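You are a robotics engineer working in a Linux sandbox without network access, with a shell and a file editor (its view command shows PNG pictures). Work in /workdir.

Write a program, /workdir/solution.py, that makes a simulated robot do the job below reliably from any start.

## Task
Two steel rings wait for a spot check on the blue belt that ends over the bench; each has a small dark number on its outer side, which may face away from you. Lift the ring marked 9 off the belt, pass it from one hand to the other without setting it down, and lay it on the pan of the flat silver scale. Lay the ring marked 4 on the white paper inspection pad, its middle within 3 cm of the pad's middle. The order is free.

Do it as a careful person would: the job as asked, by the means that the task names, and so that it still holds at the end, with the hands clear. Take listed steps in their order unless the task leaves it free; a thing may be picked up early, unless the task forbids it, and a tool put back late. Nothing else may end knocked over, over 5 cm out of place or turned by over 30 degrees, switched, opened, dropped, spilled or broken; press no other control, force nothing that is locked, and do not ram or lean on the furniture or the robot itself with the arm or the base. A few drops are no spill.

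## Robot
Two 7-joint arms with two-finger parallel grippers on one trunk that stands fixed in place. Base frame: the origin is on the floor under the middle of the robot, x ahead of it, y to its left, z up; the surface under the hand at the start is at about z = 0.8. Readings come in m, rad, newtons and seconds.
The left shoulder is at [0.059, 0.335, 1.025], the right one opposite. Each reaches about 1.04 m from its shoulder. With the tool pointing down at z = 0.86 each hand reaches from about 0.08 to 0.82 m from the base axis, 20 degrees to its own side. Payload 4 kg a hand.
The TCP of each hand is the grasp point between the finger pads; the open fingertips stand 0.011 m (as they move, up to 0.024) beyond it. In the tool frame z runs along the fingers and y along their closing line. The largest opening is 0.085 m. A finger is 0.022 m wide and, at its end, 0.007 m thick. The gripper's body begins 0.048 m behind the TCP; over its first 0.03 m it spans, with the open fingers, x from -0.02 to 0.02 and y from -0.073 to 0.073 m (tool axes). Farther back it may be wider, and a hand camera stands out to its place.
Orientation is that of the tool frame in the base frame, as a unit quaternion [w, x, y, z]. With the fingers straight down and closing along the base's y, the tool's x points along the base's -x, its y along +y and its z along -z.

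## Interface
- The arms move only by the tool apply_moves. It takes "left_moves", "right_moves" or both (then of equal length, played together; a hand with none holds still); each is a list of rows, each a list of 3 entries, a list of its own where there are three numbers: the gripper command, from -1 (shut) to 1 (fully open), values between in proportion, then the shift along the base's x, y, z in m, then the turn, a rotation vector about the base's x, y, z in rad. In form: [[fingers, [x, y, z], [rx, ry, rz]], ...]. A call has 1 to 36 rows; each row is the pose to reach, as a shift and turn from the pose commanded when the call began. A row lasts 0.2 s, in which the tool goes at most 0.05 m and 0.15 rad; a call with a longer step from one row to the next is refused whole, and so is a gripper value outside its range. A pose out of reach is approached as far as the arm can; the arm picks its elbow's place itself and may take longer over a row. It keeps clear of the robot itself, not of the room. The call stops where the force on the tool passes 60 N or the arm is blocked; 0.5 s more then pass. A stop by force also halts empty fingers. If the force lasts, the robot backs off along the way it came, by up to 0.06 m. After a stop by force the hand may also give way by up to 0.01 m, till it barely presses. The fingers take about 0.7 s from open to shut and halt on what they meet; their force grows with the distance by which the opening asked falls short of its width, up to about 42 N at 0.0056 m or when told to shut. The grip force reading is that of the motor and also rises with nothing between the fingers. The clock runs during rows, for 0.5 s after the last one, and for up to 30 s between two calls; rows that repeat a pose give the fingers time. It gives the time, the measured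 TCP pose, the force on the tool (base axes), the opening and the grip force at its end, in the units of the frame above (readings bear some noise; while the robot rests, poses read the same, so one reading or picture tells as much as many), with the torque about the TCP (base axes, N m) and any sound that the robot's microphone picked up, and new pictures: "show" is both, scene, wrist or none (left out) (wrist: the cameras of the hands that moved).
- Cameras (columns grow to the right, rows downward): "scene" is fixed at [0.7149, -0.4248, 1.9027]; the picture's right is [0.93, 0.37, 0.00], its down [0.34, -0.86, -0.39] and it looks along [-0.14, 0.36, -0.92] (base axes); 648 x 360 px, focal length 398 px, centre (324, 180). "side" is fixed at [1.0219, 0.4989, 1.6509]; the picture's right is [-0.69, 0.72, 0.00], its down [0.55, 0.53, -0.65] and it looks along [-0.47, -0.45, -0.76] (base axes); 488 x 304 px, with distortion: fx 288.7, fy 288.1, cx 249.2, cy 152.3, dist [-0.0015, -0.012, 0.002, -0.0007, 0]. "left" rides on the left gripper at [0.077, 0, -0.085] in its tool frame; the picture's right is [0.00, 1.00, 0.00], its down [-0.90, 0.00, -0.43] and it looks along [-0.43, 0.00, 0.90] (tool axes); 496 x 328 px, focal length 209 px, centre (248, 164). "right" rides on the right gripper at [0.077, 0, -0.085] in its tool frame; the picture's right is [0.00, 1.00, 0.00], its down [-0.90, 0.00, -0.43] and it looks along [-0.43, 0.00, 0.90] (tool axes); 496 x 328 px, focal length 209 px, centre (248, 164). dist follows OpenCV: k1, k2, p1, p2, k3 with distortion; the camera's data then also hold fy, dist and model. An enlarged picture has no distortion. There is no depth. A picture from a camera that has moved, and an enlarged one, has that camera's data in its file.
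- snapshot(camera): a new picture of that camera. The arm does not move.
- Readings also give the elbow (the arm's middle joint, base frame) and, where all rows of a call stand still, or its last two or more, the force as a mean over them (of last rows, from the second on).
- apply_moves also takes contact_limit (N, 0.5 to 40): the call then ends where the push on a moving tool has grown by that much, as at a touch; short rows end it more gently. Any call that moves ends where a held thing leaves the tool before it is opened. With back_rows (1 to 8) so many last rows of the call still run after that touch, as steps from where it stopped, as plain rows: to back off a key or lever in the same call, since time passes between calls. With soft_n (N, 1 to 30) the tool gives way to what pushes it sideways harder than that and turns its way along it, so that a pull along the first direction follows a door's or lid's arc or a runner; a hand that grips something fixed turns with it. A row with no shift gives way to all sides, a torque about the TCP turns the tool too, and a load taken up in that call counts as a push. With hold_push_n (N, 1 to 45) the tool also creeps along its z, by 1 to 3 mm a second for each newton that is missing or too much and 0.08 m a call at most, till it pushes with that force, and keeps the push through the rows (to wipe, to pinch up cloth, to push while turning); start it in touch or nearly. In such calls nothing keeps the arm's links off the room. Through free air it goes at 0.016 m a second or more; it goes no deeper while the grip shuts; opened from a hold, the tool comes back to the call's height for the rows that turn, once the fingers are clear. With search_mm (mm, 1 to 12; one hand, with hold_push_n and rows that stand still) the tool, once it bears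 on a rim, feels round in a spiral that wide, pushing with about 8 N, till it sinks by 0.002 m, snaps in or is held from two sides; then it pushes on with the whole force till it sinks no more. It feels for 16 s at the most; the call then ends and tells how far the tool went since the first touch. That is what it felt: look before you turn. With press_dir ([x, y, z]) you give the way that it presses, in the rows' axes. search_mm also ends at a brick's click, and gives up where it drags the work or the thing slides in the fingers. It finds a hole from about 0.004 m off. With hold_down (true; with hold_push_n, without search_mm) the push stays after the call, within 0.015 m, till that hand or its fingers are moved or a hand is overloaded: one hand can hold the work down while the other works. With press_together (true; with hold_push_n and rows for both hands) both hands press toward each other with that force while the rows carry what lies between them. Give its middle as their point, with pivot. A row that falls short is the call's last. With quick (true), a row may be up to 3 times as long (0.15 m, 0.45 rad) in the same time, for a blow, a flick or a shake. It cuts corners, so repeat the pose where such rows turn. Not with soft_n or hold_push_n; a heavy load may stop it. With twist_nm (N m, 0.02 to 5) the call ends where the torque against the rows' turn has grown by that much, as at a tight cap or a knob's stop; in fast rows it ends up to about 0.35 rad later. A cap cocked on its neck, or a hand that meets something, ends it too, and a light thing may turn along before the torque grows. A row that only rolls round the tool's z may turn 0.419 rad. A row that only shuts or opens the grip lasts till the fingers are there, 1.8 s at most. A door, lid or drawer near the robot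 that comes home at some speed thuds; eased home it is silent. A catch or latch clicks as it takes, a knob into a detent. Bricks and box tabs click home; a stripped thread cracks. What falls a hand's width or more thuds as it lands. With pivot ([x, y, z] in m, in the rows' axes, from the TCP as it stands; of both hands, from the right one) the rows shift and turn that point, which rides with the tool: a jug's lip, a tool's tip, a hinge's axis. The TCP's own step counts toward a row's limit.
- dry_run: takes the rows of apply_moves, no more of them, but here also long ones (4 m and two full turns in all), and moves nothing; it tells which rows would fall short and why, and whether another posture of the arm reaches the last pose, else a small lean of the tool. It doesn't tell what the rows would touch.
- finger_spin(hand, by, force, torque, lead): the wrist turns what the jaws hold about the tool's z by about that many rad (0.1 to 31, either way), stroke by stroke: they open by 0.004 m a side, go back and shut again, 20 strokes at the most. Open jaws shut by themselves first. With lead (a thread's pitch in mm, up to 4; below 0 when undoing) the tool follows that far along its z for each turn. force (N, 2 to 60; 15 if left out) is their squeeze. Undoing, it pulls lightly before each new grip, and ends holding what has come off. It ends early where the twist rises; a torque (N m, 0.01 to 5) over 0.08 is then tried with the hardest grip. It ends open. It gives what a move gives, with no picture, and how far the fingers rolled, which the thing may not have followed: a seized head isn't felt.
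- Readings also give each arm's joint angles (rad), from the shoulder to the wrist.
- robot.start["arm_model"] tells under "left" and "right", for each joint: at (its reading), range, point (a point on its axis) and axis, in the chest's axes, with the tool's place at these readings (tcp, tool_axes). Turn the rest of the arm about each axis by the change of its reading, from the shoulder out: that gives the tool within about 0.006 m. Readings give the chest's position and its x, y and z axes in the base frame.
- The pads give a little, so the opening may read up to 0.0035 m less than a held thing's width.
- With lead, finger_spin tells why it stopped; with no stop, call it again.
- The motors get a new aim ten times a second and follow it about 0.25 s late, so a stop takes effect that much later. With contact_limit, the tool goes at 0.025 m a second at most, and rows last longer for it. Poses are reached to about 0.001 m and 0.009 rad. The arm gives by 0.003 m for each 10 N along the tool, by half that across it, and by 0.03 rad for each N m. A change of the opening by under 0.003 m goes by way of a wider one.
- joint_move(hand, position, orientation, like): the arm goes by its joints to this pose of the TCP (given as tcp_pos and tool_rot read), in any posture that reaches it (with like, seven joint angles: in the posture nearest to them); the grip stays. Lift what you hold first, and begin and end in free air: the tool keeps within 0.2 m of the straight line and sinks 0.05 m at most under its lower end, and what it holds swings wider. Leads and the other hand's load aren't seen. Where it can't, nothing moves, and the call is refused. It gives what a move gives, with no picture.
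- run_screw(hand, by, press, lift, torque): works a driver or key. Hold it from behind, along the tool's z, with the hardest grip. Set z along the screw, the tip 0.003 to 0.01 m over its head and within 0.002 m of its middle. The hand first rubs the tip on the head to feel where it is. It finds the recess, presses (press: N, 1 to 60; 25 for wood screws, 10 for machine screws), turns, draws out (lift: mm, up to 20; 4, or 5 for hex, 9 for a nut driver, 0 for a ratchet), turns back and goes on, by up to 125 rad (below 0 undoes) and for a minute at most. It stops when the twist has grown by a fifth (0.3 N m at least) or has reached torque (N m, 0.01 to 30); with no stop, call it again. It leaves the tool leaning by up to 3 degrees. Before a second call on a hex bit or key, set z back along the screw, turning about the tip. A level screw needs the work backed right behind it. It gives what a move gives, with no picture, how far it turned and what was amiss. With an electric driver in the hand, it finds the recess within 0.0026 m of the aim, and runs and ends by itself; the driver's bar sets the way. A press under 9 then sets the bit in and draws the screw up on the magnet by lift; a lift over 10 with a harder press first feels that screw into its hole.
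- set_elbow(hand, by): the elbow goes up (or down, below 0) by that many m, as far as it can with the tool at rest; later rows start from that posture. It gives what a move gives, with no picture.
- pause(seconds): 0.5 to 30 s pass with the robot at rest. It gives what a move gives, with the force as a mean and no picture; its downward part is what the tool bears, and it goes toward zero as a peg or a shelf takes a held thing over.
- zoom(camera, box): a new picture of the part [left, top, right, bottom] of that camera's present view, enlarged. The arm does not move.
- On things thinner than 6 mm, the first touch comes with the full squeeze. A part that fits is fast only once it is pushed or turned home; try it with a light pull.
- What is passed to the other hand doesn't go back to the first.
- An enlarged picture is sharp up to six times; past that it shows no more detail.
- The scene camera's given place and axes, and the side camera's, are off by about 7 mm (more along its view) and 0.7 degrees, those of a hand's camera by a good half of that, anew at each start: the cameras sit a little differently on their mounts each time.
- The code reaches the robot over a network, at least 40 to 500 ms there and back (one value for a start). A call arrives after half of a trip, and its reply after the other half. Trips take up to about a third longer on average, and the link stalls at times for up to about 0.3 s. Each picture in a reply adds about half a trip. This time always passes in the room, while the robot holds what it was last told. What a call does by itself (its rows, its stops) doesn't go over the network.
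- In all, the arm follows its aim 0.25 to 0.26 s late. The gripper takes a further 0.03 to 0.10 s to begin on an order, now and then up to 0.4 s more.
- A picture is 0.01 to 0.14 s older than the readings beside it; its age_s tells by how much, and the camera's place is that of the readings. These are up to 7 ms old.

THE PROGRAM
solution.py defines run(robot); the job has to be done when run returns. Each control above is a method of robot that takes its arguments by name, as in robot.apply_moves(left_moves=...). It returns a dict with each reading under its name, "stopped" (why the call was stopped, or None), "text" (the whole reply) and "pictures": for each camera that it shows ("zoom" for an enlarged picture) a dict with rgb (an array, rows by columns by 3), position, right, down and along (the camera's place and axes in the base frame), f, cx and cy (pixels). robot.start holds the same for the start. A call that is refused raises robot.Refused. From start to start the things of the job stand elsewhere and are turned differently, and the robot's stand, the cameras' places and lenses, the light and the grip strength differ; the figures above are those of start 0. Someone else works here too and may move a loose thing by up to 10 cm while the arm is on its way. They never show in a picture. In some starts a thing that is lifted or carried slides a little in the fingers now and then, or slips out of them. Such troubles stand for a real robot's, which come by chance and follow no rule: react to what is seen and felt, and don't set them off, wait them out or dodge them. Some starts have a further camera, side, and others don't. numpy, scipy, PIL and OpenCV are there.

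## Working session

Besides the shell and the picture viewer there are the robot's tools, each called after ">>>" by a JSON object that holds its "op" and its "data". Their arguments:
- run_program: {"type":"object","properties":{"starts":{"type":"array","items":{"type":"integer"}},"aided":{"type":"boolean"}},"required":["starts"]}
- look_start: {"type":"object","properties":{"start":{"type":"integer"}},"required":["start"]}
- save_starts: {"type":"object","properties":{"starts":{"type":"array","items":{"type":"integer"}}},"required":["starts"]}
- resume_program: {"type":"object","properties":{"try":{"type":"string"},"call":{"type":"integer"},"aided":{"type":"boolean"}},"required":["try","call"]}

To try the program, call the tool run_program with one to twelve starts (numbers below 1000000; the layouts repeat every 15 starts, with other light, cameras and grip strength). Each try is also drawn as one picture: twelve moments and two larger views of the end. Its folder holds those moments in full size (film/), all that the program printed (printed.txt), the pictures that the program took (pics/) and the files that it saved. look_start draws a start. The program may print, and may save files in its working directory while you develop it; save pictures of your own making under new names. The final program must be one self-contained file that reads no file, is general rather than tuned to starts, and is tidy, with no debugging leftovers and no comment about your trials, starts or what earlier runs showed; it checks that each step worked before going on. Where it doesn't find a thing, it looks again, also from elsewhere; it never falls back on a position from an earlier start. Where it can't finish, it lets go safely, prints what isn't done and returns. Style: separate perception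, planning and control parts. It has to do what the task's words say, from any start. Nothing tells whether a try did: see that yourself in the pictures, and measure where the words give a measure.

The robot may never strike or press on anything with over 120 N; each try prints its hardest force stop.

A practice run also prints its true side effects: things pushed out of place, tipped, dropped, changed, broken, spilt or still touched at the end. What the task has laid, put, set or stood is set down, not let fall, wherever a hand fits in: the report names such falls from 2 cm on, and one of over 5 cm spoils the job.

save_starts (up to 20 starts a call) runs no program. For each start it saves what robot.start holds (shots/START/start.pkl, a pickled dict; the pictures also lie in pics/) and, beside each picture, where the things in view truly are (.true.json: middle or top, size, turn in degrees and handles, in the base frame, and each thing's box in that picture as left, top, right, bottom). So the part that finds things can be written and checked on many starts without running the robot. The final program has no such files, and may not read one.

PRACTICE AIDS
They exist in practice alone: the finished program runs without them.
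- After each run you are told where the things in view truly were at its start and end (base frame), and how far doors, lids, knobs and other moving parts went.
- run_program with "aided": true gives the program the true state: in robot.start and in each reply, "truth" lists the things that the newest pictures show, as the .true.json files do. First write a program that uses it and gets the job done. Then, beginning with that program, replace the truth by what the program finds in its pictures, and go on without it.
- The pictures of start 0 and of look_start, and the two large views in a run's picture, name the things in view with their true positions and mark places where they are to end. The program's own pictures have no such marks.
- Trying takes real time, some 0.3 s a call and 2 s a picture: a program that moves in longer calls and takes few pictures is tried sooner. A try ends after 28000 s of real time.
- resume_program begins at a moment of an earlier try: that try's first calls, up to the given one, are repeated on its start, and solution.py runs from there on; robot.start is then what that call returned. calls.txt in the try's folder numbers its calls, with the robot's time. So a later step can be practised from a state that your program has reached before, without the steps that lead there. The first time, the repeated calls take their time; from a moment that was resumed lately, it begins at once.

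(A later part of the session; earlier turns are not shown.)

```bash
cd /workdir && cat src/5_plan.py
```

```text
# ---------------------------------------------------------------- planning

def steps_between(start, poses, stride, swing):
    """Poses that lead through the given ones in steps of at most that length and angle."""
    steps = []
    for goal in poses:
        shift, rotation = start.way_to(goal)
        count = int(max(1, np.ceil(np.linalg.norm(shift) / stride), np.ceil(np.linalg.norm(rotation) / swing)))
        steps += [Pose(start.p + shift * k / count, turn(rotation * k / count) @ start.R)
                  for k in range(1, count + 1)]
        start = goal
    return steps


class ArmModel:
    """Kinematics of one arm, to foresee joint limits and a sinking elbow."""
    NEUTRAL = np.array([0.0, 0.6, 0.0, 1.6, 0.0, 0.5, 0.0])
    LIMIT_MARGIN = 0.15
    MOST_ROLL = 2.0
    MOST_LEAN_BACK = 0.1
    LIFTING_REACH = 0.89

    def __init__(self, start, side):
        model = start["arm_model"][side]
        chest = Pose(np.array(start["chest position"]), np.array(start["chest axes"]).T)
        self.reference = np.array(model["at"])
        self.low, self.high = np.array(model["range"]).T
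        self.points = chest.outward(model["point"])
        self.axes = np.array(model["axis"]) @ chest.R.T
        self.tool = chest.times(Pose(np.array(model["tcp"]), np.array(model["tool_axes"]).T))

    def _forward(self, joints):
        """The tool's pose, and a point and the direction of each joint's axis."""
        turns = Rotation.from_rotvec(self.axes * (joints - self.reference)[:, None]).as_matrix()
        link, points, axes = Pose(np.zeros(3), np.eye(3)), [], []
        for point, axis, rotation in zip(self.points, self.axes, turns):
            points.append(link.outward(point))
            axes.append(link.R @ axis)
            link = link.times(Pose(point - rotation @ point, rotation))
        return link.times(self.tool), np.array(points), np.array(axes)

    def _step(self, joints, goal, easing):
        """One least-squares step toward the goal; easing raises the elbow and centres the joints."""
        tool, points, axes = self._forward(joints)
        shift, rotation = tool.way_to(goal)
        error = np.r_[shift, 0.3 * rotation]
        jacobian = np.vstack([np.cross(axes, tool.p - points).T, 0.3 * axes.T])
        inverse = jacobian.T @ np.linalg.inv(jacobian @ jacobian.T + 1e-4 * np.eye(6))
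        wish = -0.3 * ((2 * joints - self.low - self.high) / (self.high - self.low)) ** 7
        wish[:3] += 1.5 * np.cross(axes[:3], points[3] - points[:3])[:, 2]
        change = inverse @ error + easing * (wish - inverse @ (jacobian @ wish))
        return np.clip(joints + change / max(1.0, np.abs(change).max() / 0.3), self.low, self.high)

    def _leeway(self, joints):
        return np.minimum(joints - self.low, self.high - joints)

    def _sound(self, joints, goal, margins=LIMIT_MARGIN):
        tool, points, _ = self._forward(joints)
        shift, rotation = tool.way_to(goal)
        return (np.linalg.norm(shift) < 0.003 and np.linalg.norm(rotation) < 0.02
                and np.all(self._leeway(joints) > margins)
                and np.abs(joints[[0, 2]]).max() < self.MOST_ROLL and joints[1] > -self.MOST_LEAN_BACK
                and points[3, 2] > points[1, 2] + 0.02)

    def elbow_height(self, joints):
        return self._forward(joints)[1][3, 2]

    def overreach(self, place):
        """How far a place lies beyond the distance at which the arm still lifts a ring."""
        return max(0.0, level_distance(place, self.points[0]) - self.LIFTING_REACH)

    def within_reach(self, goal):
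        wrist = goal.backed(np.linalg.norm(self.tool.p - self.points[5])).p
        return 0.265 < np.linalg.norm(wrist - self.points[1]) < 0.735

    def posture(self, goal):
        """Joint angles for the pose with the elbow up, or None."""
        joints = self.NEUTRAL
        for easing in [0.4] * 40 + [0.0] * 6:
            joints = self._step(joints, goal, easing)
        return joints if self._sound(joints, goal) else None

    def follow(self, joints, poses):
        """Joint angles after straight moves through the poses, or None where they do not get there."""
        joints = np.array(joints)
        margins = np.clip(self._leeway(joints) - 0.03, 0.02, self.LIMIT_MARGIN)
        for goal in steps_between(self._forward(joints)[0], poses, 0.03, 0.12):
            for easing in (0.0, 0.0, 0.0):
                joints = self._step(joints, goal, easing)
            if not self._sound(joints, goal, margins):
                return None
        return joints


def tip_reach(opening):
    """How far the fingertips stand beyond the TCP."""
    return 0.024 - 0.013 * (opening / FULL_OPENING) ** 2.2


def box_points(x, y, z, spacing=0.005):
    lines = [np.linspace(low, high, int((high - low) / spacing) + 2) for low, high in (x, y, z)]
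    return np.stack(np.meshgrid(*lines), -1).reshape(-1, 3)


@functools.cache
def hand_points(opening):
    """Points that fill fingers, linkage, palm, wrist and cameras, in the tool's frame."""
    tip, inner = tip_reach(opening), opening / 2
    finger = [box_points((-0.011, 0.011), (inner, inner + 0.008), (tip - 0.02, tip)),
              box_points((-0.011, 0.011), (inner, inner + 0.013), (tip - 0.04, tip - 0.02))]
    for y, z in np.linspace((inner + 0.03, tip - 0.043), (0.072, -0.068 - 0.24 * opening), 10):
        finger.append(box_points((-0.0175, 0.0175), (y - 0.02, y), (z - 0.002, z + 0.002)))
    finger = np.vstack(finger)
    wrist = [0.04 * bearing(np.arange(0.0, 360.0, 10.0)) - depth * UP for depth in np.arange(0.095, 0.3, 0.008)]
    return np.vstack([finger, finger * [1, -1, 1], *wrist,
                      box_points((-0.02, 0.02), (-0.02, 0.02), (-0.066, -0.048)),
                      box_points((-0.03, 0.03), (-0.042, 0.042), (-0.095, -0.066)),
                      box_points((-0.06, -0.03), (-0.021, 0.021), (-0.115, -0.076)),
                      box_points((0.066, 0.102), (-0.015, 0.015), (-0.114, -0.079)),
                      box_points((0.038, 0.076), (-0.046, 0.046), (-0.166, -0.14))])


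RING_POINTS = np.vstack([radius * bearing(np.arange(0.0, 360.0, 6.0)) + height * UP for radius in (0.031, 0.039)
                         for height in np.linspace(-RING_HEIGHT / 2, RING_HEIGHT / 2, 6)])


# A grip is the tool's pose in the frame of a ring's middle, for a hand that heads along that frame's x.

def fingertip_drop(opening, tilt):
    """How far the lowest corner of the fingers is under the TCP."""
    return tip_reach(opening) * np.cos(np.radians(tilt)) + FINGER_HALF_WIDTH * np.sin(np.radians(tilt))


def span_grip(tilt, gap=0.004):
    """The grip across the outer diameter, with the fingers that gap over the ring's underside."""
    height = gap + fingertip_drop(2 * RING_RADIUS, tilt) - RING_HEIGHT / 2
    return Pose(np.array([-0.005 * np.sin(np.radians(tilt)), 0.0, height]), tool_axes(0, tilt))


def wall_grip(tilt, side):
    """The grip that pinches the wall on the left (side 1) or the right (side -1) of the heading."""
    height = 0.005 + fingertip_drop(PINCH_WIDTH, tilt) - RING_HEIGHT / 2
    return Pose(np.array([-0.012 * np.sin(np.radians(tilt)), 0.033 * side, height]), tool_axes(0, tilt))


def opening_for(grip):
    """How far the fingers are open before and after this grip."""
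    return WALL_OPENING if abs(grip.p[1]) > RING_RADIUS / 2 else FULL_OPENING


def centred(grip):
    return Pose(grip.p * [1, 0, 1], grip.R)


def grips_for(ring):
    """Grips for a lying ring, best first. A flat hand leaves room for the other one to take over."""
    spans, pinches = ((53, 57), (40, 34, 28, 15)) if ring.to_pass else ((25, 35, 15, 45, 53, 57), (28, 15))
    return ([span_grip(tilt) for tilt in spans] + [wall_grip(tilt, side) for tilt in pinches for side in (-1, 1)]
            + [span_grip(tilt, 0.011) for tilt in (*spans, 25, 5)])


def grip_between(ring, tool):
    """The grip that a tool has on a ring."""
    grip = ring.inverse().times(tool)
    return level_frame(np.zeros(3), -tool_heading(grip)).times(grip)


def tool_for(ring, heading, grip):
    return Pose(ring.p, ring.R @ yawed(heading)).times(grip)


def approach(ring, heading, grip):
    """Tool poses for taking a lying ring: to look at it, to begin the descent, and to close the fingers."""
    over = ring.backed(-HOVER)
    return [tool_for(over, heading, centred(grip)), tool_for(over, heading, grip), tool_for(ring, heading, grip)]


def flat_approach(place, arm):
    """The pose of the flat hand over a ring on the belt in which the arm reaches farthest, and the way ahead."""
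    heading, lying = heading_of(place - arm.points[0]), level_frame([*place[:2], BELT_Z + RING_HEIGHT / 2])
    return tool_for(lying, heading, span_grip(75, 0.019)).raised(HOVER), bearing(heading)


def hand_with_ring(grip):
    """Points of a hand and the ring that it holds in this grip, in the tool's frame."""
    return np.vstack([hand_points(opening_for(grip)), grip.inward(RING_POINTS)])


def headings_near(heading, most, step=10):
    """Headings within that many degrees of one, the nearest first."""
    return [heading + sign * offset for offset in range(0, most + 1, step) for sign in (-1, 1)][1:]


@dataclass(eq=False)
class Ring:
    pose: Pose
    number: int = 0
    held: bool = False
    lost: bool = False
    passed: bool = False

    @property
    def slab(self):
        return SCALE if self.number == 9 else PAD

    @property
    def to_pass(self):
        return self.number == 9 and not self.passed


class Cell:
    """Where things stand, and how high the bench is built up at each place."""
    # Range in x, range in y (both in the belt's frame) and height over the bench.
    FURNITURE = [((-0.01, 2.0), (-0.07, 0.07), 0.08),       # belt
                 ((-0.022, -0.006), (-0.072, 0.072), 0.096),  # end stop
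                 ((0.014, 0.044), (0.066, 0.085), 0.105),   # light barrier
                 ((0.014, 0.044), (-0.078, -0.068), 0.105),
                 ((0.07, 2.0), (-0.25, -0.085), 0.095),     # chain conveyors, and what stands left of them
                 ((0.05, 2.0), (0.155, 1.0), 0.12),
                 ((0.06, 0.24), (-0.51, -0.37), 0.05),      # height gauge
                 ((0.1, 0.26), (-0.53, -0.36), 0.22),
                 ((0.1, 2.0), (-1.5, -0.36), 0.15)]         # control panel and small things
    HIGHEST = BENCH_Z + 0.22
    FRONT_EDGE = -0.29

    def __init__(self):
        self.belt = None
        self.tops = {}
        self.rings = []

    def support(self, points, spread=0.0):
        """Height of furniture and slabs, each widened by the spread, under the points."""
        if self.belt is None:
            return np.full(len(points), self.HIGHEST)
        boxes = [(self.belt, *box) for box in self.FURNITURE]
        boxes += [(top, (-slab.length / 2, slab.length / 2), (-slab.width / 2, slab.width / 2), slab.height)
                  for slab, top in self.tops.items()]
        heights = np.zeros(len(points))
        for frame, (x0, x1), (y0, y1), height in boxes:
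            x, y, _ = frame.inward(points).T
            inside = (x > x0 - spread) & (x < x1 + spread) & (y > y0 - spread) & (y < y1 + spread)
            heights = np.maximum(heights, height * inside)
        return BENCH_Z + heights

    def clearance(self, points, spread, but=None):
        """The least height of the points over anything, one ring excepted."""
        heights = self.support(points, spread)
        for ring in self.rings:
            if not ring.held and ring is not but:
                over = np.linalg.norm((points - ring.pose.p)[:, :2], axis=1) < RING_RADIUS + spread
                heights[over] = np.maximum(heights[over], ring.pose.outward(RING_POINTS)[:, 2].max())
        return float((points[:, 2] - heights).min())

    def lift_needed(self, tool, body):
        """By how much a body at this pose has to rise to pass safely over what is under it."""
        return max(0.0, 0.022 - self.clearance(tool.outward(body), 0.018))

    def route(self, start, goals, body):
        """Poses from the start through the goals, arching over whatever stands between them."""
        route = []
        for goal in goals:
            steps = [start] + steps_between(start, [goal], 0.025, 0.1)
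            lifts = [self.lift_needed(step, body) for step in steps]
            lifts = np.minimum(np.maximum.accumulate(lifts), np.maximum.accumulate(lifts[::-1])[::-1])
            route += [step.raised(lift) for step, lift in zip(steps, ndimage.maximum_filter1d(lifts, 3))] + [goal]
            start = goal
        return route

    def on_belt(self, place):
        x, y, z = self.belt.inward(place)
        return x > 0 and abs(y) < BELT_WIDTH / 2 + 0.01 and z > 0

    def over_open_bench(self, place):
        """Whether a ring that fell from there would land on flat ground, clear of the edge and the other ring."""
        return (self.belt.inward(place)[0] > self.FRONT_EDGE + 0.1
                and self.support(place + RING_POINTS[::6]).max() <= BENCH_Z + SCALE.height
                and all(ring.held or level_distance(place, ring.pose.p) > 2.4 * RING_RADIUS for ring in self.rings))

    def way_round(self, start, goal):
        """Places to pass through so that a carried ring does not cross over the other one."""
        way = (goal - start) * [1, 1, 0]
        for lying in (ring.pose.p for ring in self.rings if not ring.held):
            share = (lying - start) @ way / max(way @ way, 1e-6)
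            nearest = start + share * (goal - start)
            if 0 < share < 1 and level_distance(nearest, lying) < 2.4 * RING_RADIUS:
                aside = 2.8 * RING_RADIUS * np.cross(UP, way) / np.linalg.norm(way)
                sides = [np.r_[(lying + sign * aside)[:2], nearest[2]] for sign in (1, -1)]
                return sorted(filter(self.over_open_bench, sides), key=lambda side: level_distance(side, nearest))[:1]
        return []

    def seat(self, slab):
        """Where the middle of a ring belongs on the slab."""
        ahead = PAN_OFFSET if slab is SCALE else 0.0
        return level_frame(self.tops[slab].outward([ahead, 0.0, RING_HEIGHT / 2]))

    def seats(self, slab):
        """That place and, where something tall stands close by, places a little farther from it."""
        middle = self.seat(slab)
        around = plane_grid(middle, 0.13, 0.005).reshape(-1, 3)
        ways = middle.p - around[self.support(around) > BENCH_Z + 0.04]
        if len(ways) == 0:
            return [middle]
        away = bearing(heading_of(ways[np.linalg.norm(ways, axis=1).argmin()]))
        return [middle.shifted(distance * away) for distance in (0.0, 0.008, 0.016)]

    def free_seats(self):
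        """Places for a ring's middle on the bare bench between the two arms."""
        places = [np.array([self.belt.p[0] + x, y, BENCH_Z + RING_HEIGHT / 2]) for x, y in itertools.product(
            (-0.11, -0.14, -0.07, -0.18, -0.03), (0.08, 0.05, 0.11, 0.02, 0.14, -0.01, -0.04, 0.18))]
        return [level_frame(place) for place in places
                if self.over_open_bench(place) and self.clearance(place + RING_POINTS, 0.015) > -0.001]


def hands_apart(tool_a, opening_a, tool_b, opening_b):
    """The least distance between two hands."""
    tree = cKDTree(tool_a.outward(hand_points(opening_a)))
    return float(tree.query(tool_b.outward(hand_points(opening_b)), distance_upper_bound=0.03)[0].min())


def taking_grip(grip):
    """Heading, from the giving hand's, and grip for the hand that takes a ring over; None if there is no room."""
    side = 1 if grip.p[1] > RING_RADIUS / 2 else -1
    for room, heading, tilt in itertools.product((0.008, 0.005), (130, 140, 120, 150, 160, 180), (28, 35, 42)):
        tool = tool_for(level_frame(np.zeros(3)), heading, wall_grip(tilt, side))
        if all(hands_apart(giver, opening_for(grip), taker, opening) > room for giver, taker, opening in (
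                (grip, tool, WALL_OPENING), (grip, tool, PINCH_WIDTH), (grip, tool.backed(0.02), WALL_OPENING),
                (grip, tool.backed(0.05), WALL_OPENING), (grip.backed(0.02), tool, PINCH_WIDTH))):
            return heading, wall_grip(tilt, side)
    return None


# Each of the following yields, best first, pairs of a choice and the tool poses that it asks the arm to reach.
# A camera is a hand camera's view in the tool's frame, without what the hand and its load hide.

def pick_options(cell, ring, grip, headings, room):
    """Headings at which the open hand fits round a lying ring in this grip, with that much room at its sides."""
    for heading in headings:
        poses = approach(ring.pose, heading, grip)
        if cell.clearance(poses[-1].outward(hand_points(opening_for(grip))), room, but=ring) > 0.001:
            yield heading, poses


def laying_options(cell, seat, grip, headings, but=None):
    """Headings at which a ring in this grip can be laid at the seat."""
    body = hand_with_ring(grip)
    for room, heading in itertools.product((0.015, 0.004), headings):
        tool = tool_for(seat, heading, grip)
        if cell.clearance(tool.outward(body), room, but) > -0.002:
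            yield heading, [tool.raised(HOVER), tool]


def belt_exits(cell, place, grip, heading):
    """Ways along the belt's middle and over its end, so that the held ring stays over flat ground."""
    start = cell.belt.inward(place)[0]
    # Stations on the way: place along the belt, height over it, and the share of the hand's turn made there.
    halfways = [[(0.14, 0.05, 0.3)] if start > 0.17 else []]
    halfways += [[(min(start, 0.14), height, share)] for height in (0.05, 0.08) for share in (0.5, 0.8)]
    for halfway, last in itertools.product(halfways, (np.clip(heading, -70, 70), np.copysign(70, heading), -70)):
        poses = [tool_for(level_frame(cell.belt.outward([x, 0, height])), share * last, grip)
                 for x, height, share in halfway + [(-0.07, 0.05, 1.0)]]
        yield poses, poses


def outlooks(cell, camera, grip, slab, heading):
    """Places for a held ring from which the camera sees most of the slab past it."""
    outline = slab.outline(0.01)[0]
    outline = cell.tops[slab].outward(np.column_stack([outline.real, outline.imag, np.zeros(len(outline))]))
    rated = []
    for height, back, azimuth in itertools.product((0.06, 0.1), (0.11, 0.14), headings_near(heading, 120, 20)):
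        place = cell.seat(slab).raised(height).shifted(-back * bearing(azimuth))
        if cell.over_open_bench(place.p):
            in_view = camera.shows(tool_for(place, heading, grip).inward(outline)).mean()
            rated.append((min(in_view, 0.8) - 2 * height - back, place))
    for _, place in sorted(rated, key=lambda item: -item[0]):
        yield place, [tool_for(place, heading, grip)]


def passing_options(cell, grip, headings, taker):
    """Places and headings for holding a ring out such that the arm of this model can take it over."""
    taking = taking_grip(grip)
    for heading, seat in itertools.product(headings, cell.free_seats() if taking else []):
        place = seat.raised(PASSING_HEIGHT)
        tool = tool_for(place, heading, grip)
        if (cell.clearance(tool.outward(hand_with_ring(grip)), 0.02) > 0.01
                and taker.within_reach(tool_for(place, heading + taking[0], taking[1]))):
            yield (place, heading), [tool]


def overhead_views(cell, camera, place, height, headings):
    """Poses of the empty hand in which its camera looks at a place from that height."""
    for heading, tilt in itertools.product(headings, (30, 45, 15)):
        axes = tool_axes(heading, tilt)
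        sight = axes @ camera.pose.R[:, 2]
        tool = Pose(place + sight * height / sight[2] - axes @ camera.pose.p, axes)
        if cell.clearance(tool.outward(hand_points(FULL_OPENING)), 0.02) > 0.025:
            yield tool, [tool]


def side_views(cell, camera, place, azimuth):
    """Poses of the empty hand in which its camera sees a whole ring from that side."""
    for (out, up), heading, tilt in itertools.product(((0.21, 0.22), (0.15, 0.19), (0.11, 0.19)),
                                                      (0, -25, 25, -50, 50, -75), (45, 35, 55, 20, 5)):
        axes = tool_axes(heading, tilt)
        tool = Pose(place + out * bearing(azimuth) + up * UP - axes @ camera.pose.p, axes)
        if (camera.shows(tool.inward(place + 1.15 * RING_POINTS[::7])).all()
                and cell.clearance(tool.outward(hand_points(FULL_OPENING)), 0.03) > 0.04):
            yield tool, [tool]
```

```bash
cd /workdir && sed -n 1,360p src/6_control.py
```

```text
# ---------------------------------------------------------------- control

class Eye:
    """A fixed camera."""

    def __init__(self, robot, name):
        self.robot, self.name = robot, name
        self.first = View.of(robot.start["pictures"][name])

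    def present(self):
        """The camera as it stands, with an old picture."""
        return self.first

    def _view(self, picture):
        return View.of(picture)

    def look(self):
        return self._view(self.robot.snapshot(camera=self.name)["pictures"][self.name])

    def look_at(self, point, radius):
        """An enlarged view of a ball around the point, or None if that is outside the picture."""
        view = self.present()
        if not view.shows(point):
            return None
        depth, distance = view.pose.inward(point)[2], np.linalg.norm(point - view.pose.p)
        half = view.size / 2 * np.clip(2 * view.focal * radius * distance / depth ** 2 / view.size[1], 1 / 6, 1)
        middle = np.clip(view.pixels(point), half, view.size - half)
        box = np.r_[middle - half, middle + half].round().astype(int)
        return self._view(self.robot.zoom(camera=self.name, box=box.tolist())["pictures"]["zoom"])


class HandEye(Eye):
    """A hand's camera, whose place on the hand is found from the fingers in its picture."""

    def __init__(self, robot, hand):
        super().__init__(robot, hand.side)
        self.hand, self.mount, self.score = hand, hand.pose.inverse().times(self.first.pose), 0.0
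        self.calibrate(self.first)

    def calibrate(self, view):
        offset, score = camera_offset(view, self.hand.pose)
        if score > self.score:
            self.mount, self.score = Pose(self.mount.outward(offset), self.mount.R), score

    def present(self):
        return replace(self.first, pose=self.hand.pose.times(self.mount))

    def in_tool_frame(self):
        return replace(self.first, pose=self.mount).without(self.hand.body())

    def _view(self, picture):
        view = View.of(picture)
        return replace(view, pose=Pose(self.hand.pose.outward(self.mount.p), view.pose.R))

    def look_past_hand(self):
        return self.look().without(self.hand.pose.outward(self.hand.body()))


class Hand:
    """One arm with its gripper and camera."""
    SWING_Z = Cell.HIGHEST + 0.11

    def __init__(self, robot, side, readings, cell, rest, bench_heading):
        self.robot, self.side, self.readings, self.cell = robot, side, readings, cell
        self.rest, self.bench_heading = rest, bench_heading
        self.model = ArmModel(robot.start, side)
        self.rest_joints = self.model.posture(rest)
        self.aim, self.asked_opening = self.pose, FULL_OPENING
        self.ring = self.grip = self.held_width = None
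        self.eye = HandEye(robot, self)

    def read(self, name):
        return np.array(self.readings[f"{self.side}_{name}"])

    @property
    def pose(self):
        return Pose(self.read("tcp_pos"), Rotation.from_quat(np.roll(self.read("tool_rot"), -1)).as_matrix())

    def body(self):
        """Points of the hand and what it holds, in the tool's frame."""
        points = hand_points(round(float(np.clip(self.read("width"), 0, FULL_OPENING)), 3))
        return points if self.ring is None else np.vstack([points, self.grip.inward(RING_POINTS)])

    def held_pose(self):
        ring = self.pose.times(self.grip.inverse())
        return leaning_frame(ring.p, ring.R[:, 2])

    # Moves

    def _call(self, control, goal, **arguments):
        """Run a control that should end at the goal. Gives the reason if it did not."""
        try:
            reply = control(**arguments)
        except self.robot.Refused as refusal:
            raise Refusal(f"a move of the {self.side} hand was refused: {refusal}") from None
        self.readings.update(reply)
        shift, rotation = self.pose.way_to(goal)
        short = np.linalg.norm(shift) > 0.008 or np.linalg.norm(rotation) > 0.05
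        reason = reply["stopped"] or ("it fell short" if short else None)
        self.aim = self.pose if reason else goal
        return reason

    def _play(self, steps, **options):
        fingers = 2 * self.asked_opening / FULL_OPENING - 1
        rows = [[fingers, *(part.tolist() for part in self.aim.way_to(step))] for step in steps]
        return self._call(self.robot.apply_moves, steps[-1], **{f"{self.side}_moves": rows}, **options)

    def _confirm(self, reason):
        self.check_hold()
        if reason:
            raise Failure(f"the {self.side} hand did not arrive: {reason}")

    def glide(self, poses, stride=0.04):
        """Straight moves through the poses."""
        steps = steps_between(self.aim, poses, stride, 0.13)
        steps.append(steps[-1])
        for first in range(0, len(steps), 30):
            self._confirm(self._play(steps[first:first + 30]))

    def feel(self, shift, force=5.0):
        """A slow move that ends at a touch; tells whether it did."""
        steps = steps_between(self.aim, [self.aim.shifted(shift)], 0.04, 0.13)
        touched = self._play(steps + steps[-1:], contact_limit=force) is not None
        self.check_hold()
        return touched

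    def settle(self, goal):
        """Go to a pose close by and take out the error that friction in the joints leaves."""
        self.glide([goal], stride=0.015)
        for _ in range(3):
            error = goal.p - self.pose.p
            if np.linalg.norm(error) < 0.0007:
                break
            self.glide([self.aim.shifted(error)])

    def stretch(self, shift):
        """Move by the shift, or by as much of it as the arm's length allows."""
        steps = steps_between(self.aim, [self.aim.shifted(shift)], 0.01, 0.13)
        self._play(steps + steps[-1:])
        self.aim = self.pose

    def _route(self, goals, entry=None):
        """The poses that lead through the goals from here or from an entry, or None if the arm cannot follow."""
        start, joints = entry or (self.aim, self.read("joint angles"))
        route = self.cell.route(start, goals, self.body())
        return route if self.model.follow(joints, route) is not None else None

    def _high_over(self, pose):
        """Poses within reach at swinging height, over a pose or a little behind it."""
        high, ahead = pose.raised(max(0.0, self.SWING_Z - pose.p[2])), bearing(tool_heading(pose))
        return filter(self.model.within_reach, (high.shifted(-pull * ahead) for pull in (0, 0.1, 0.2, 0.3, -0.1)))

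    def _entry(self, goals):
        """A high pose and posture from which straight moves lead through the goals, or None."""
        for pose in (self.rest, *itertools.islice(self._high_over(goals[0]), 1)):
            joints = self.rest_joints if pose is self.rest else self.model.posture(pose)
            if joints is not None and self._route(goals, (pose, joints)):
                return pose, joints
        return None

    def can_go(self, goals):
        return self._route(goals) is not None

    def choose(self, options, now=True):
        """From pairs of a choice and its poses, the first choice that the arm can do; direct ways come first."""
        options = [(choice, goals) for choice, goals in options if all(map(self.model.within_reach, goals))]
        for way, (choice, goals) in itertools.product([self._route] * now + [self._entry], options):
            if way(goals):
                return choice
        return None

    def travel(self, *goals, onward=()):
        """Through free air and over whatever is in the way, into a posture that also serves the onward poses."""
        goals = [via.raised(self.cell.lift_needed(via, self.body())) for via in goals[:-1]] + [goals[-1]]
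        chain = [*goals, *onward]
        if not self.can_go(chain):
            self.lift_elbow()
        entry = None if self.can_go(chain) else self._entry(chain)
        if entry:
            try:
                self.swing_to(*entry)
            except Refusal:
                self.swing_to(self.rest, self.rest_joints)
                self.swing_to(*entry)
        route = self._route(goals)
        if route is None:
            raise Failure(f"the {self.side} arm has no way to {goals[-1].p.round(2)}")
        self.glide(route)
        self.lift_elbow()

    def lift_elbow(self):
        best = self.model.posture(self.aim)
        sag = 0.0 if best is None else self.model.elbow_height(best) - self.read("elbow")[2]
        if sag > 0.04:
            self._call(self.robot.set_elbow, self.aim, hand=self.side, by=float(sag))
            self.check_hold()

    def swing_to(self, pose, joints):
        """Rise well over everything, then go by the joints into a posture at a high pose."""
        if self.aim.p[2] < self.SWING_Z:
            turned = (Pose(self.aim.p, yawed(angle) @ self.aim.R) for angle in headings_near(0, 90, 30))
            routes = (self._route([high]) for start in turned for high in self._high_over(start))
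            self.glide(next(filter(None, routes), [self.aim.raised(self.SWING_Z - self.aim.p[2])]))
        orientation = np.roll(Rotation.from_matrix(pose.R).as_quat(), 1)
        self._confirm(self._call(self.robot.joint_move, pose, hand=self.side, position=pose.p.tolist(),
                                 orientation=orientation.tolist(), like=joints.tolist()))

    def park(self):
        if np.linalg.norm(self.aim.p - self.rest.p) > 0.01 or not np.allclose(self.aim.R, self.rest.R, atol=0.05):
            self.travel(self.rest)

    # Fingers

    def open_to(self, opening):
        self.asked_opening = opening
        if self._play([self.aim] * 3):
            self._play([self.aim] * 3)

    def take(self, ring):
        """Close on the ring; if the width is not that of the ring or of its wall, open again."""
        opening = self.asked_opening
        least, most = (0.076, 0.083) if opening == FULL_OPENING else (0.007, 0.021)
        self.open_to(0.0)
        if not least < self.read("width") < most:
            self.open_to(opening)
            raise Failure(f"the {self.side} fingers did not close on the ring")
        self.ring, self.grip, self.held_width = ring, grip_between(ring.pose, self.pose), float(self.read("width"))
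        ring.held = True

    def release(self):
        self.ring = None
        self.open_to(opening_for(self.grip))

    def leave_ring(self):
        """Let go of a ring that has been set down, and rise from it."""
        self.ring.held = False
        self.release()
        self.glide([self.aim.raised(0.05)], stride=0.015)

    def check_hold(self):
        """Keep track of the held ring, and give up the step if it has left the fingers."""
        if self.ring is None:
            return
        self.ring.pose = self.held_pose()
        if self.read("width") < self.held_width - 0.005:
            self.ring.held, self.ring.lost, self.ring = False, True, None
            raise Slip(f"it slipped out of the {self.side} hand")

    def look_at_load(self):
        """Measure how the held ring lies in the fingers now."""
        self.check_hold()
        guess = self.pose.times(self.grip.inverse())
        view = self.eye.look_at(guess.p, 0.062)
        seen = view and fit_held_ring(view, guess)
        if seen:
            self.ring.pose, self.grip = seen, grip_between(seen, self.pose)


class Job:
    """The steps of the spot check, each with its own check."""
    TOLERANCE = 0.023
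    FAR = 0.08
    MOST_SLIPS = 20
    VEERS = (0, 0, 0, 20, -20, 50, -50, 90, 0, 130)

    def __init__(self, robot):
        readings, self.cell = dict(robot.start), Cell()
        self.left = Hand(robot, "left", readings, self.cell, Pose(np.array([0.64, 0.3, 1.24]), tool_axes(0, 36)), -80)
        self.right = Hand(robot, "right", readings, self.cell,
                          Pose(np.array([0.42, -0.37, 1.14]), tool_axes(70, 28)), 70)
        self.fixed_eyes = [Eye(robot, name) for name in ("scene", "side") if name in robot.start["pictures"]]
        self.veer = 0
        self.done = set()

    def other(self, hand):
        return self.right if hand is self.left else self.left

    def hand_for(self, ring):
        return self.right if ring.passed else self.left

    def headings(self, hand, place, step=10):
        """The hand's headings at a place, the likeliest first; they veer off after repeated failures."""
        if self.cell.on_belt(place):
            return headings_near(self.veer / 5, 40, step)
        return headings_near(hand.bench_heading + self.veer, 180, step)

    # Looking

    def prepare(self):
        """Bring both arms into their working posture and find where the cameras sit on the hands."""
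        for hand in (self.right, self.left):
            hand.swing_to(hand.rest, hand.rest_joints)
            hand.eye.calibrate(hand.eye.look_at(hand.pose.p, 0.05))

    def locate_belt(self):
        """Look at the belt from above until its end is in plain view."""
        hand, belt = self.left, next(filter(None, (find_belt(eye.first) for eye in self.fixed_eyes)), None)
        for back, side in ((0.0, 0.0), (0.02, 0.2), (0.04, -0.2), (0.06, 0.0)):
            spot = belt.outward([0.09 - back, 0, 0]) if belt else hand.rest.p + [-back, side, 0]
            hand.travel(Pose(np.r_[spot[:2], hand.rest.p[2]], hand.rest.R))
            view = hand.eye.look()
            seen = find_belt(view)
            if seen and view.without(hand.pose.outward(hand.body())).shows(seen.outward([-0.005, 0, 0])):
                return seen
            belt = seen or belt
        if belt is None:
            raise Failure("the belt was not found")
        return belt

    def survey_belt(self):
        """Find the belt and its two rings, the nearer one first."""
        belt = self.cell.belt = self.locate_belt()
        rings = []
        for ahead in (0.02, 0.15, -0.06, -0.14):
            self.left.travel(self.left.aim.shifted(ahead * belt.R[:, 0] - abs(ahead) / 2 * UP))
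            seen = self.rings_in_view(self.left.eye, belt.outward([0.3, 0, 0]), (0.3, 0.06), rings, 2)
            rings += [pose for pose in seen if self.cell.on_belt(pose.p)]
            if len(rings) >= 2:
                self.cell.rings = [Ring(pose) for pose in sorted(rings, key=lambda pose: pose.p[0])[:2]]
                return
        raise Failure("two rings were not found on the belt")

    def rings_in_view(self, eye, near, reach, known, wanted):
        """Poses of up to so many rings within reach of a place, other than the known ones."""
        view, places, found = eye.look(), [], []
        for level in (BENCH_Z + PAD.height / 2, BENCH_Z + SCALE.height, BELT_Z):
            plane = level_frame([*near[:2], level + RING_HEIGHT])
            places += [(score, place) for place, score in circle_places(view, plane, reach, 5)
                       if abs(self.cell.support(place[None])[0] - level) < 0.014 + 0.01 * (level < BELT_Z)]
        for _, place in sorted(places, key=lambda item: -item[0])[:6]:
            if len(found) < wanted and all(level_distance(place, pose.p) > 0.05 for pose in known + found):
                close = eye.look_at(place, 0.06)
                pose = close and fit_ring(close, level_frame(place).raised(-RING_HEIGHT / 2), 0.015)
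                if pose and all(level_distance(pose.p, other.p) > 0.03 for other in known + found):
                    found.append(pose)
        return found

    def read_numbers(self):
        """Look at the rings from one side after the other until their numbers are clear."""
        near, far = self.cell.rings

        def evidence(eye):
            total = 0.0
            for ring, sign in ((near, 1), (far, -1)):
                view = eye.look_at(ring.pose.p, 0.065)
                pose = view and fit_ring(view, ring.pose, 0.035)
                total += sign * digit_evidence(read_digit(view, pose)) if pose else 0.0
            return total

        near_is_nine = sum(evidence(eye) for eye in [self.left.eye] + self.fixed_eyes)
        for ring, azimuth in itertools.product((near, far), (80, 0, 135, -50, 40, 180, -100, -140)):
            if abs(near_is_nine) >= 1:
                break
            tool = self.left.choose(side_views(self.cell, self.left.eye.in_tool_frame(), ring.pose.p, azimuth))
            if tool:
                with suppress(Failure):
                    self.left.travel(tool)
                    near_is_nine += evidence(self.left.eye)
```

```bash
cd /workdir && sed -n 360,710p src/6_control.py
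```

```text
                    near_is_nine += evidence(self.left.eye)
        if abs(near_is_nine) < 0.3:
            raise Failure("the numbers could not be read")
        near.number, far.number = (9, 4) if near_is_nine > 0 else (4, 9)

    def spot_slab(self, slab, view, near=None):
        """Look for the slab near a pose, or all over the bench; tells whether it was found."""
        anywhere = level_frame([self.cell.belt.p[0] - 0.08, -0.05, BENCH_Z])
        top = find_slab(view, slab, near or anywhere, 0.13 if near else (0.22, 0.5))
        if top:
            self.cell.tops[slab] = top
        return top is not None

    def search_slab(self, slab):
        """Look for the slab all over the bench, with the fixed cameras and then with a free hand."""
        if any(self.spot_slab(slab, eye.look()) for eye in self.fixed_eyes):
            return
        for hand, y in ((self.right, -0.37), (self.right, -0.2), (self.left, 0.3), (self.left, 0.15)):
            if hand.ring is not None:
                continue
            if self.other(hand).ring is None:
                self.other(hand).park()
            hand.travel(Pose(np.array([0.42, y, 1.14]), tool_axes(hand.bench_heading, 30)))
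            found = self.spot_slab(slab, hand.eye.look_past_hand())
            hand.park()
            if found:
                return
        raise Failure(f"the {slab.name} was not found")

    def see_slab_again(self, hand, slab):
        """Measure the slab from where the hand is, or search it if it has gone."""
        if not self.spot_slab(slab, hand.eye.look_past_hand(), self.cell.tops[slab]):
            self.search_slab(slab)

    def look_down_on(self, hand, place, height):
        """Bring the empty hand's camera about that high over a place; tells whether it got there."""
        camera = hand.eye.in_tool_frame()
        tool = hand.choose(overhead_views(self.cell, camera, place, height, self.headings(hand, place, 20)))
        if tool:
            hand.travel(tool)
        return tool is not None

    def search_ring(self, hand, ring):
        """Find a ring that is not where it was last seen."""
        others = [other.pose for other in self.cell.rings if other is not ring]
        last, belt = np.r_[ring.pose.p[:2], self.cell.support(ring.pose.p[None]) + RING_HEIGHT], self.cell.belt
        spots = [(last, 0.25)] + [(belt.outward(spot), 0.36) for spot in (
            (-0.1, -0.2, -0.06), (0.25, 0, 0.02), (-0.1, 0.1, -0.06), (-0.1, -0.5, -0.06))]
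        for spot, height in spots:
            eyes = [hand.eye] if self.look_down_on(hand, spot, height) else []
            for eye in eyes + self.fixed_eyes:
                for pose in self.rings_in_view(eye, spot, 0.22, others, 1):
                    ring.pose, ring.lost = pose, False
                    return
        raise Failure(f"ring {ring.number} was not found")

    def see_again(self, hand, ring):
        """Measure a lying ring from where the hand is, or search it if it has gone; gives how far off it was."""
        before, view = ring.pose.p, hand.eye.look_at(ring.pose.p, 0.065)
        seen = view and fit_ring(view, ring.pose, 0.02)
        if seen and all(other is ring or level_distance(seen.p, other.pose.p) > 0.03 for other in self.cell.rings):
            ring.pose = seen
            return np.linalg.norm(seen.p - before)
        self.search_ring(hand, ring)
        return np.inf

    # Handling

    def next_step(self, hand, ring, grip):
        """Tool poses that follow on taking a lying ring in this grip; none if the grip does not serve."""
        if ring.to_pass:
            options = passing_options(self.cell, grip, headings_near(hand.bench_heading, 20), self.right.model)
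        else:
            options = (option for seat in self.cell.seats(ring.slab)
                       for option in laying_options(self.cell, seat, grip, self.headings(hand, seat.p), but=ring))
        poses = hand.choose(((poses, poses) for _, poses in options), now=False) or []
        if poses and self.cell.on_belt(ring.pose.p):
            return next(belt_exits(self.cell, ring.pose.p, grip, tool_heading(poses[0])))[0] + poses
        return poses

    def choose_grip(self, hand, ring):
        """Heading, grip and onward poses for taking a lying ring; if it can be, so that the next step follows on."""
        makeshifts = []
        for room, grip in itertools.product((0.006, 0.002), grips_for(ring)):
            options = list(pick_options(self.cell, ring, grip, self.headings(hand, ring.pose.p), room))
            onward = options and self.next_step(hand, ring, grip)
            heading = hand.choose((heading, poses + onward) for heading, poses in options if onward)
            if heading is not None:
                return heading, grip, onward
            makeshifts.append((not onward, grip, options))
        for _, grip, options in sorted(makeshifts, key=lambda makeshift: makeshift[0]):
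            heading = hand.choose(options)
            if heading is not None:
                return heading, grip, []
        raise Failure("there is no room to take it")

    def draw_nearer(self, hand, ring):
        """Catch a ring far up the belt with the fingertips, and bring it to where the hand gets a full grip."""
        hand.travel(flat_approach(ring.pose.p, hand.model)[0].backed(0.06))
        if self.see_again(hand, ring) > 0.005:
            return
        over, ahead = flat_approach(ring.pose.p, hand.model)
        hand.settle(over.shifted(-0.03 * ahead))
        hand.stretch(0.03 * ahead)
        if level_distance(hand.pose.p, over.p) > 0.013:
            raise Failure("it lies out of reach")
        if hand.feel((over.p[2] - HOVER - hand.pose.p[2]) * UP):
            raise Failure("the fingers met something on their way round it")
        way = (self.FAR / 2 - hand.model.overreach(ring.pose.p)) * self.cell.belt.R[:, 0]
        try:
            hand.open_to(2 * RING_RADIUS - 0.008)
            if hand.read("width") < 2 * RING_RADIUS - 0.005:
                raise Failure("the fingertips did not catch it")
            hand.glide([hand.aim.raised(0.003), hand.aim.raised(0.003).shifted(way)], stride=0.006)
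        finally:
            hand.open_to(FULL_OPENING)
        ring.pose = ring.pose.shifted(way)
        hand.glide([hand.aim.raised(HOVER)], stride=0.015)

    def pick(self, hand, ring):
        """Look at the lying ring from just over it until it stays put, then take and lift it."""
        self.other(hand).park()
        hand.open_to(FULL_OPENING)
        if ring.lost:
            self.search_ring(hand, ring)
        for _ in range(8):
            if self.cell.on_belt(ring.pose.p) and hand.model.overreach(ring.pose.p) > self.FAR:
                self.draw_nearer(hand, ring)
                continue
            heading, grip, onward = self.choose_grip(hand, ring)
            look, *descent = approach(ring.pose, heading, grip)
            hand.travel(look, onward=descent + onward)
            if self.see_again(hand, ring) < 0.005:
                break
        else:
            raise Failure("it did not stay in view")
        if opening_for(grip) != FULL_OPENING:
            hand.open_to(opening_for(grip))
        hand.settle(approach(ring.pose, heading, grip)[1])
        if hand.feel(-HOVER * ring.pose.R[:, 2]):
            raise Failure("the fingers met something on their way round it")
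        hand.take(ring)
        drawn = hand.aim.raised(0.004).shifted(-hand.model.overreach(hand.aim.p) * bearing(heading))
        hand.glide([drawn, drawn.raised(0.026).backed(0.008)], stride=0.01)

    def leave_belt(self, hand, heading):
        """Bring a ring that is held over the belt to the bench, turning toward the heading."""
        if self.cell.on_belt(hand.ring.pose.p + 0.05 * self.cell.belt.R[:, 0]):
            poses = hand.choose(belt_exits(self.cell, hand.ring.pose.p, hand.grip, heading))
            if poses:
                hand.travel(*poses)
                hand.look_at_load()

    def carry(self, hand, place, heading):
        self.leave_belt(hand, heading)
        stations = [*map(level_frame, self.cell.way_round(hand.ring.pose.p, place.p)), place]
        goals = [tool_for(station, heading, hand.grip) for station in stations]
        hand.travel(*(goals if hand.can_go(goals) else goals[-1:]))

    def hold_out(self, giver, taker):
        """Hold the ring level between the arms; gives heading and grip for the taking hand, or None."""
        self.leave_belt(giver, giver.bench_heading)
        headings = headings_near(giver.bench_heading + self.veer / 5, 20)
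        choice = giver.choose(passing_options(self.cell, giver.grip, headings, taker.model))
        if choice is None:
            return None
        self.carry(giver, *choice)
        giver.look_at_load()
        if lean_of(giver.ring.pose) > 4:
            self.carry(giver, *choice)
        taking = taking_grip(giver.grip)
        return taking and (choice[1] + taking[0], taking[1])

    def hand_over(self, ring):
        """Pass the held ring from the left hand to the right one in the air."""
        giver, taker = self.left, self.right
        taking = self.hold_out(giver, taker)
        if taking is None:
            self.put_aside(giver)
            raise Failure("the other hand had no room to take it over")
        taker.open_to(WALL_OPENING)
        taker.travel(tool_for(ring.pose, *taking).backed(0.1))
        for distance in (0.06, HOVER):
            giver.look_at_load()
            taker.glide([tool_for(ring.pose, *taking).backed(distance)], stride=0.02)
        giver.look_at_load()
        taker.settle(tool_for(ring.pose, *taking).backed(HOVER))
        if taker.feel(HOVER * taker.aim.R[:, 2]):
            raise Failure("the taking hand met something")
        giver.check_hold()
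        taker.take(ring)
        giver.release()
        taker.check_hold()
        ring.passed = True
        giver.glide([giver.aim.backed(0.055)], stride=0.012)
        giver.glide([giver.aim.backed(0.06).raised(0.04)])
        taker.look_at_load()

    def choose_seat(self, hand, seats):
        """The first of the seats at which the held ring can be laid, and the heading for it; or None."""
        for seat in seats:
            heading = hand.choose(laying_options(self.cell, seat, hand.grip, self.headings(hand, seat.p)))
            if heading is not None:
                return seat, heading
        return None

    def set_down(self, hand, seat, heading):
        """From just over the seat, lower the held ring until it is borne, let go, and rise."""
        hand.look_at_load()
        hand.glide([tool_for(seat.raised(0.025), heading, hand.grip)], stride=0.015)
        touched, early = hand.feel(-0.035 * UP, force=4.0), hand.ring.pose.p[2] > seat.p[2] + 0.012
        cramped = self.cell.clearance(hand.pose.outward(hand_points(opening_for(hand.grip))), 0.015) < 0.005
        if not touched or (early and cramped):
            hand.glide([hand.aim.raised(0.03)], stride=0.015)
            raise Failure("the ring did not come down on its place")
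        hand.leave_ring()

    def put_aside(self, hand):
        """Set the held ring down on the bare bench."""
        choice = self.choose_seat(hand, self.cell.free_seats())
        if choice is None:
            raise Failure(f"there is no free place for ring {hand.ring.number}")
        seat, heading = choice
        self.carry(hand, seat.raised(HOVER), heading)
        self.set_down(hand, seat, heading)

    def plan_laying(self, hand, slab):
        """Seat and heading for laying the held ring on the slab.

        With none, the ring is put aside for a new grip, and the slab is measured from close by.
        """
        choice = self.choose_seat(hand, self.cell.seats(slab))
        if choice is None:
            self.put_aside(hand)
            hand.open_to(FULL_OPENING)
            self.look_down_on(hand, self.cell.seat(slab).p, 0.27)
            self.see_slab_again(hand, slab)
            raise Failure(f"the hand had no room at the {slab.name} with this grip")
        return choice

    def lay(self, hand, slab):
        """See where the slab is now, and lay the held ring on it."""
        self.other(hand).park()
        for _ in range(3):
            seat, heading = self.plan_laying(hand, slab)
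            self.leave_belt(hand, heading)
            outlook = hand.choose(outlooks(self.cell, hand.eye.in_tool_frame(), hand.grip, slab, heading))
            self.carry(hand, outlook or seat.raised(0.12), heading)
            self.see_slab_again(hand, slab)
            hand.look_at_load()
            seat, heading = self.plan_laying(hand, slab)
            self.carry(hand, seat.raised(HOVER), heading)
            if not slab_has_left(hand.eye.look_past_hand(), slab, self.cell.tops[slab]):
                break
        self.set_down(hand, seat, heading)

    def inspect(self, ring):
        """See that the ring lies flat in its place."""
        hand, slab = self.hand_for(ring), ring.slab
        self.other(hand).park()
        hand.open_to(FULL_OPENING)
        self.look_down_on(hand, ring.pose.p, 0.27)
        self.see_slab_again(hand, slab)
        self.see_again(hand, ring)
        offset = level_distance(ring.pose.p, self.cell.seat(slab).p)
        if offset > self.TOLERANCE or lean_of(ring.pose) > 5:
            raise Failure(f"it lies {100 * offset:.1f} cm off its place and leans by {lean_of(ring.pose):.0f} degrees")

    def back_off(self):
        """After a failed step, draw empty hands back from whatever they are at."""
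        for hand in (self.right, self.left):
            with suppress(Failure):
                hand.check_hold()
        for hand in (self.right, self.left):
            if hand.ring is None and hand.aim.p[2] < Cell.HIGHEST:
                with suppress(Failure):
                    hand.open_to(hand.asked_opening or FULL_OPENING)
                    narrow = hand.asked_opening < FULL_OPENING
                    hand.glide([hand.aim.backed(0.07) if narrow else hand.aim.raised(0.04).backed(0.01)], stride=0.015)

    def deliver(self, ring):
        """Bring a ring to its place, taking up the work again from wherever a step has failed."""
        self.done.discard(ring.number)
        setbacks = slips = 0
        while setbacks < len(self.VEERS) and slips < self.MOST_SLIPS:
            self.veer = self.VEERS[setbacks]
            try:
                if not ring.held:
                    self.pick(self.hand_for(ring), ring)
                if ring.to_pass:
                    self.hand_over(ring)
                self.lay(self.hand_for(ring), ring.slab)
                self.inspect(ring)
                self.done.add(ring.number)
                break
            except Failure as trouble:
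                print(f"Ring {ring.number}: {trouble}.")
                if isinstance(trouble, Slip):
                    slips += 1
                else:
                    setbacks += 1
                self.back_off()
        self.let_go()

    def let_go(self):
        """Set down whatever is still held: on a free place, or else on what is straight below."""
        for hand in (self.right, self.left):
            for veer in (0, 50, -50):
                if hand.ring is not None:
                    self.veer = veer
                    with suppress(Failure):
                        self.put_aside(hand)
            if hand.ring is not None:
                with suppress(Failure):
                    hand.feel((BENCH_Z - hand.ring.pose.p[2]) * UP)
                    hand.leave_ring()
        self.veer = 0

    def work(self):
        """Deliver both rings, the nearer one first, and see at the end that this one still lies in its place."""
        self.prepare()
        self.survey_belt()
        for slab in (PAD, SCALE):
            self.search_slab(slab)
        self.read_numbers()
        for ring in self.cell.rings:
            self.deliver(ring)
        first = self.cell.rings[0]
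        if first.number in self.done:
            try:
                self.inspect(first)
            except Failure as trouble:
                print(f"Ring {first.number}: {trouble}.")
                self.deliver(first)


def run(robot):
    job = Job(robot)
    try:
        job.work()
    except (Failure, robot.Refused) as trouble:
        print(f"Stopped: {trouble}.")
        job.let_go()
    for hand in (job.left, job.right):
        with suppress(Failure):
            hand.park()
    for number, place in ((9, "passed from hand to hand and laid on the scale"), (4, "laid on the inspection pad")):
        print(f"Ring {number} was {place}." if number in job.done else f"Not done: ring {number} was not {place}.")
```

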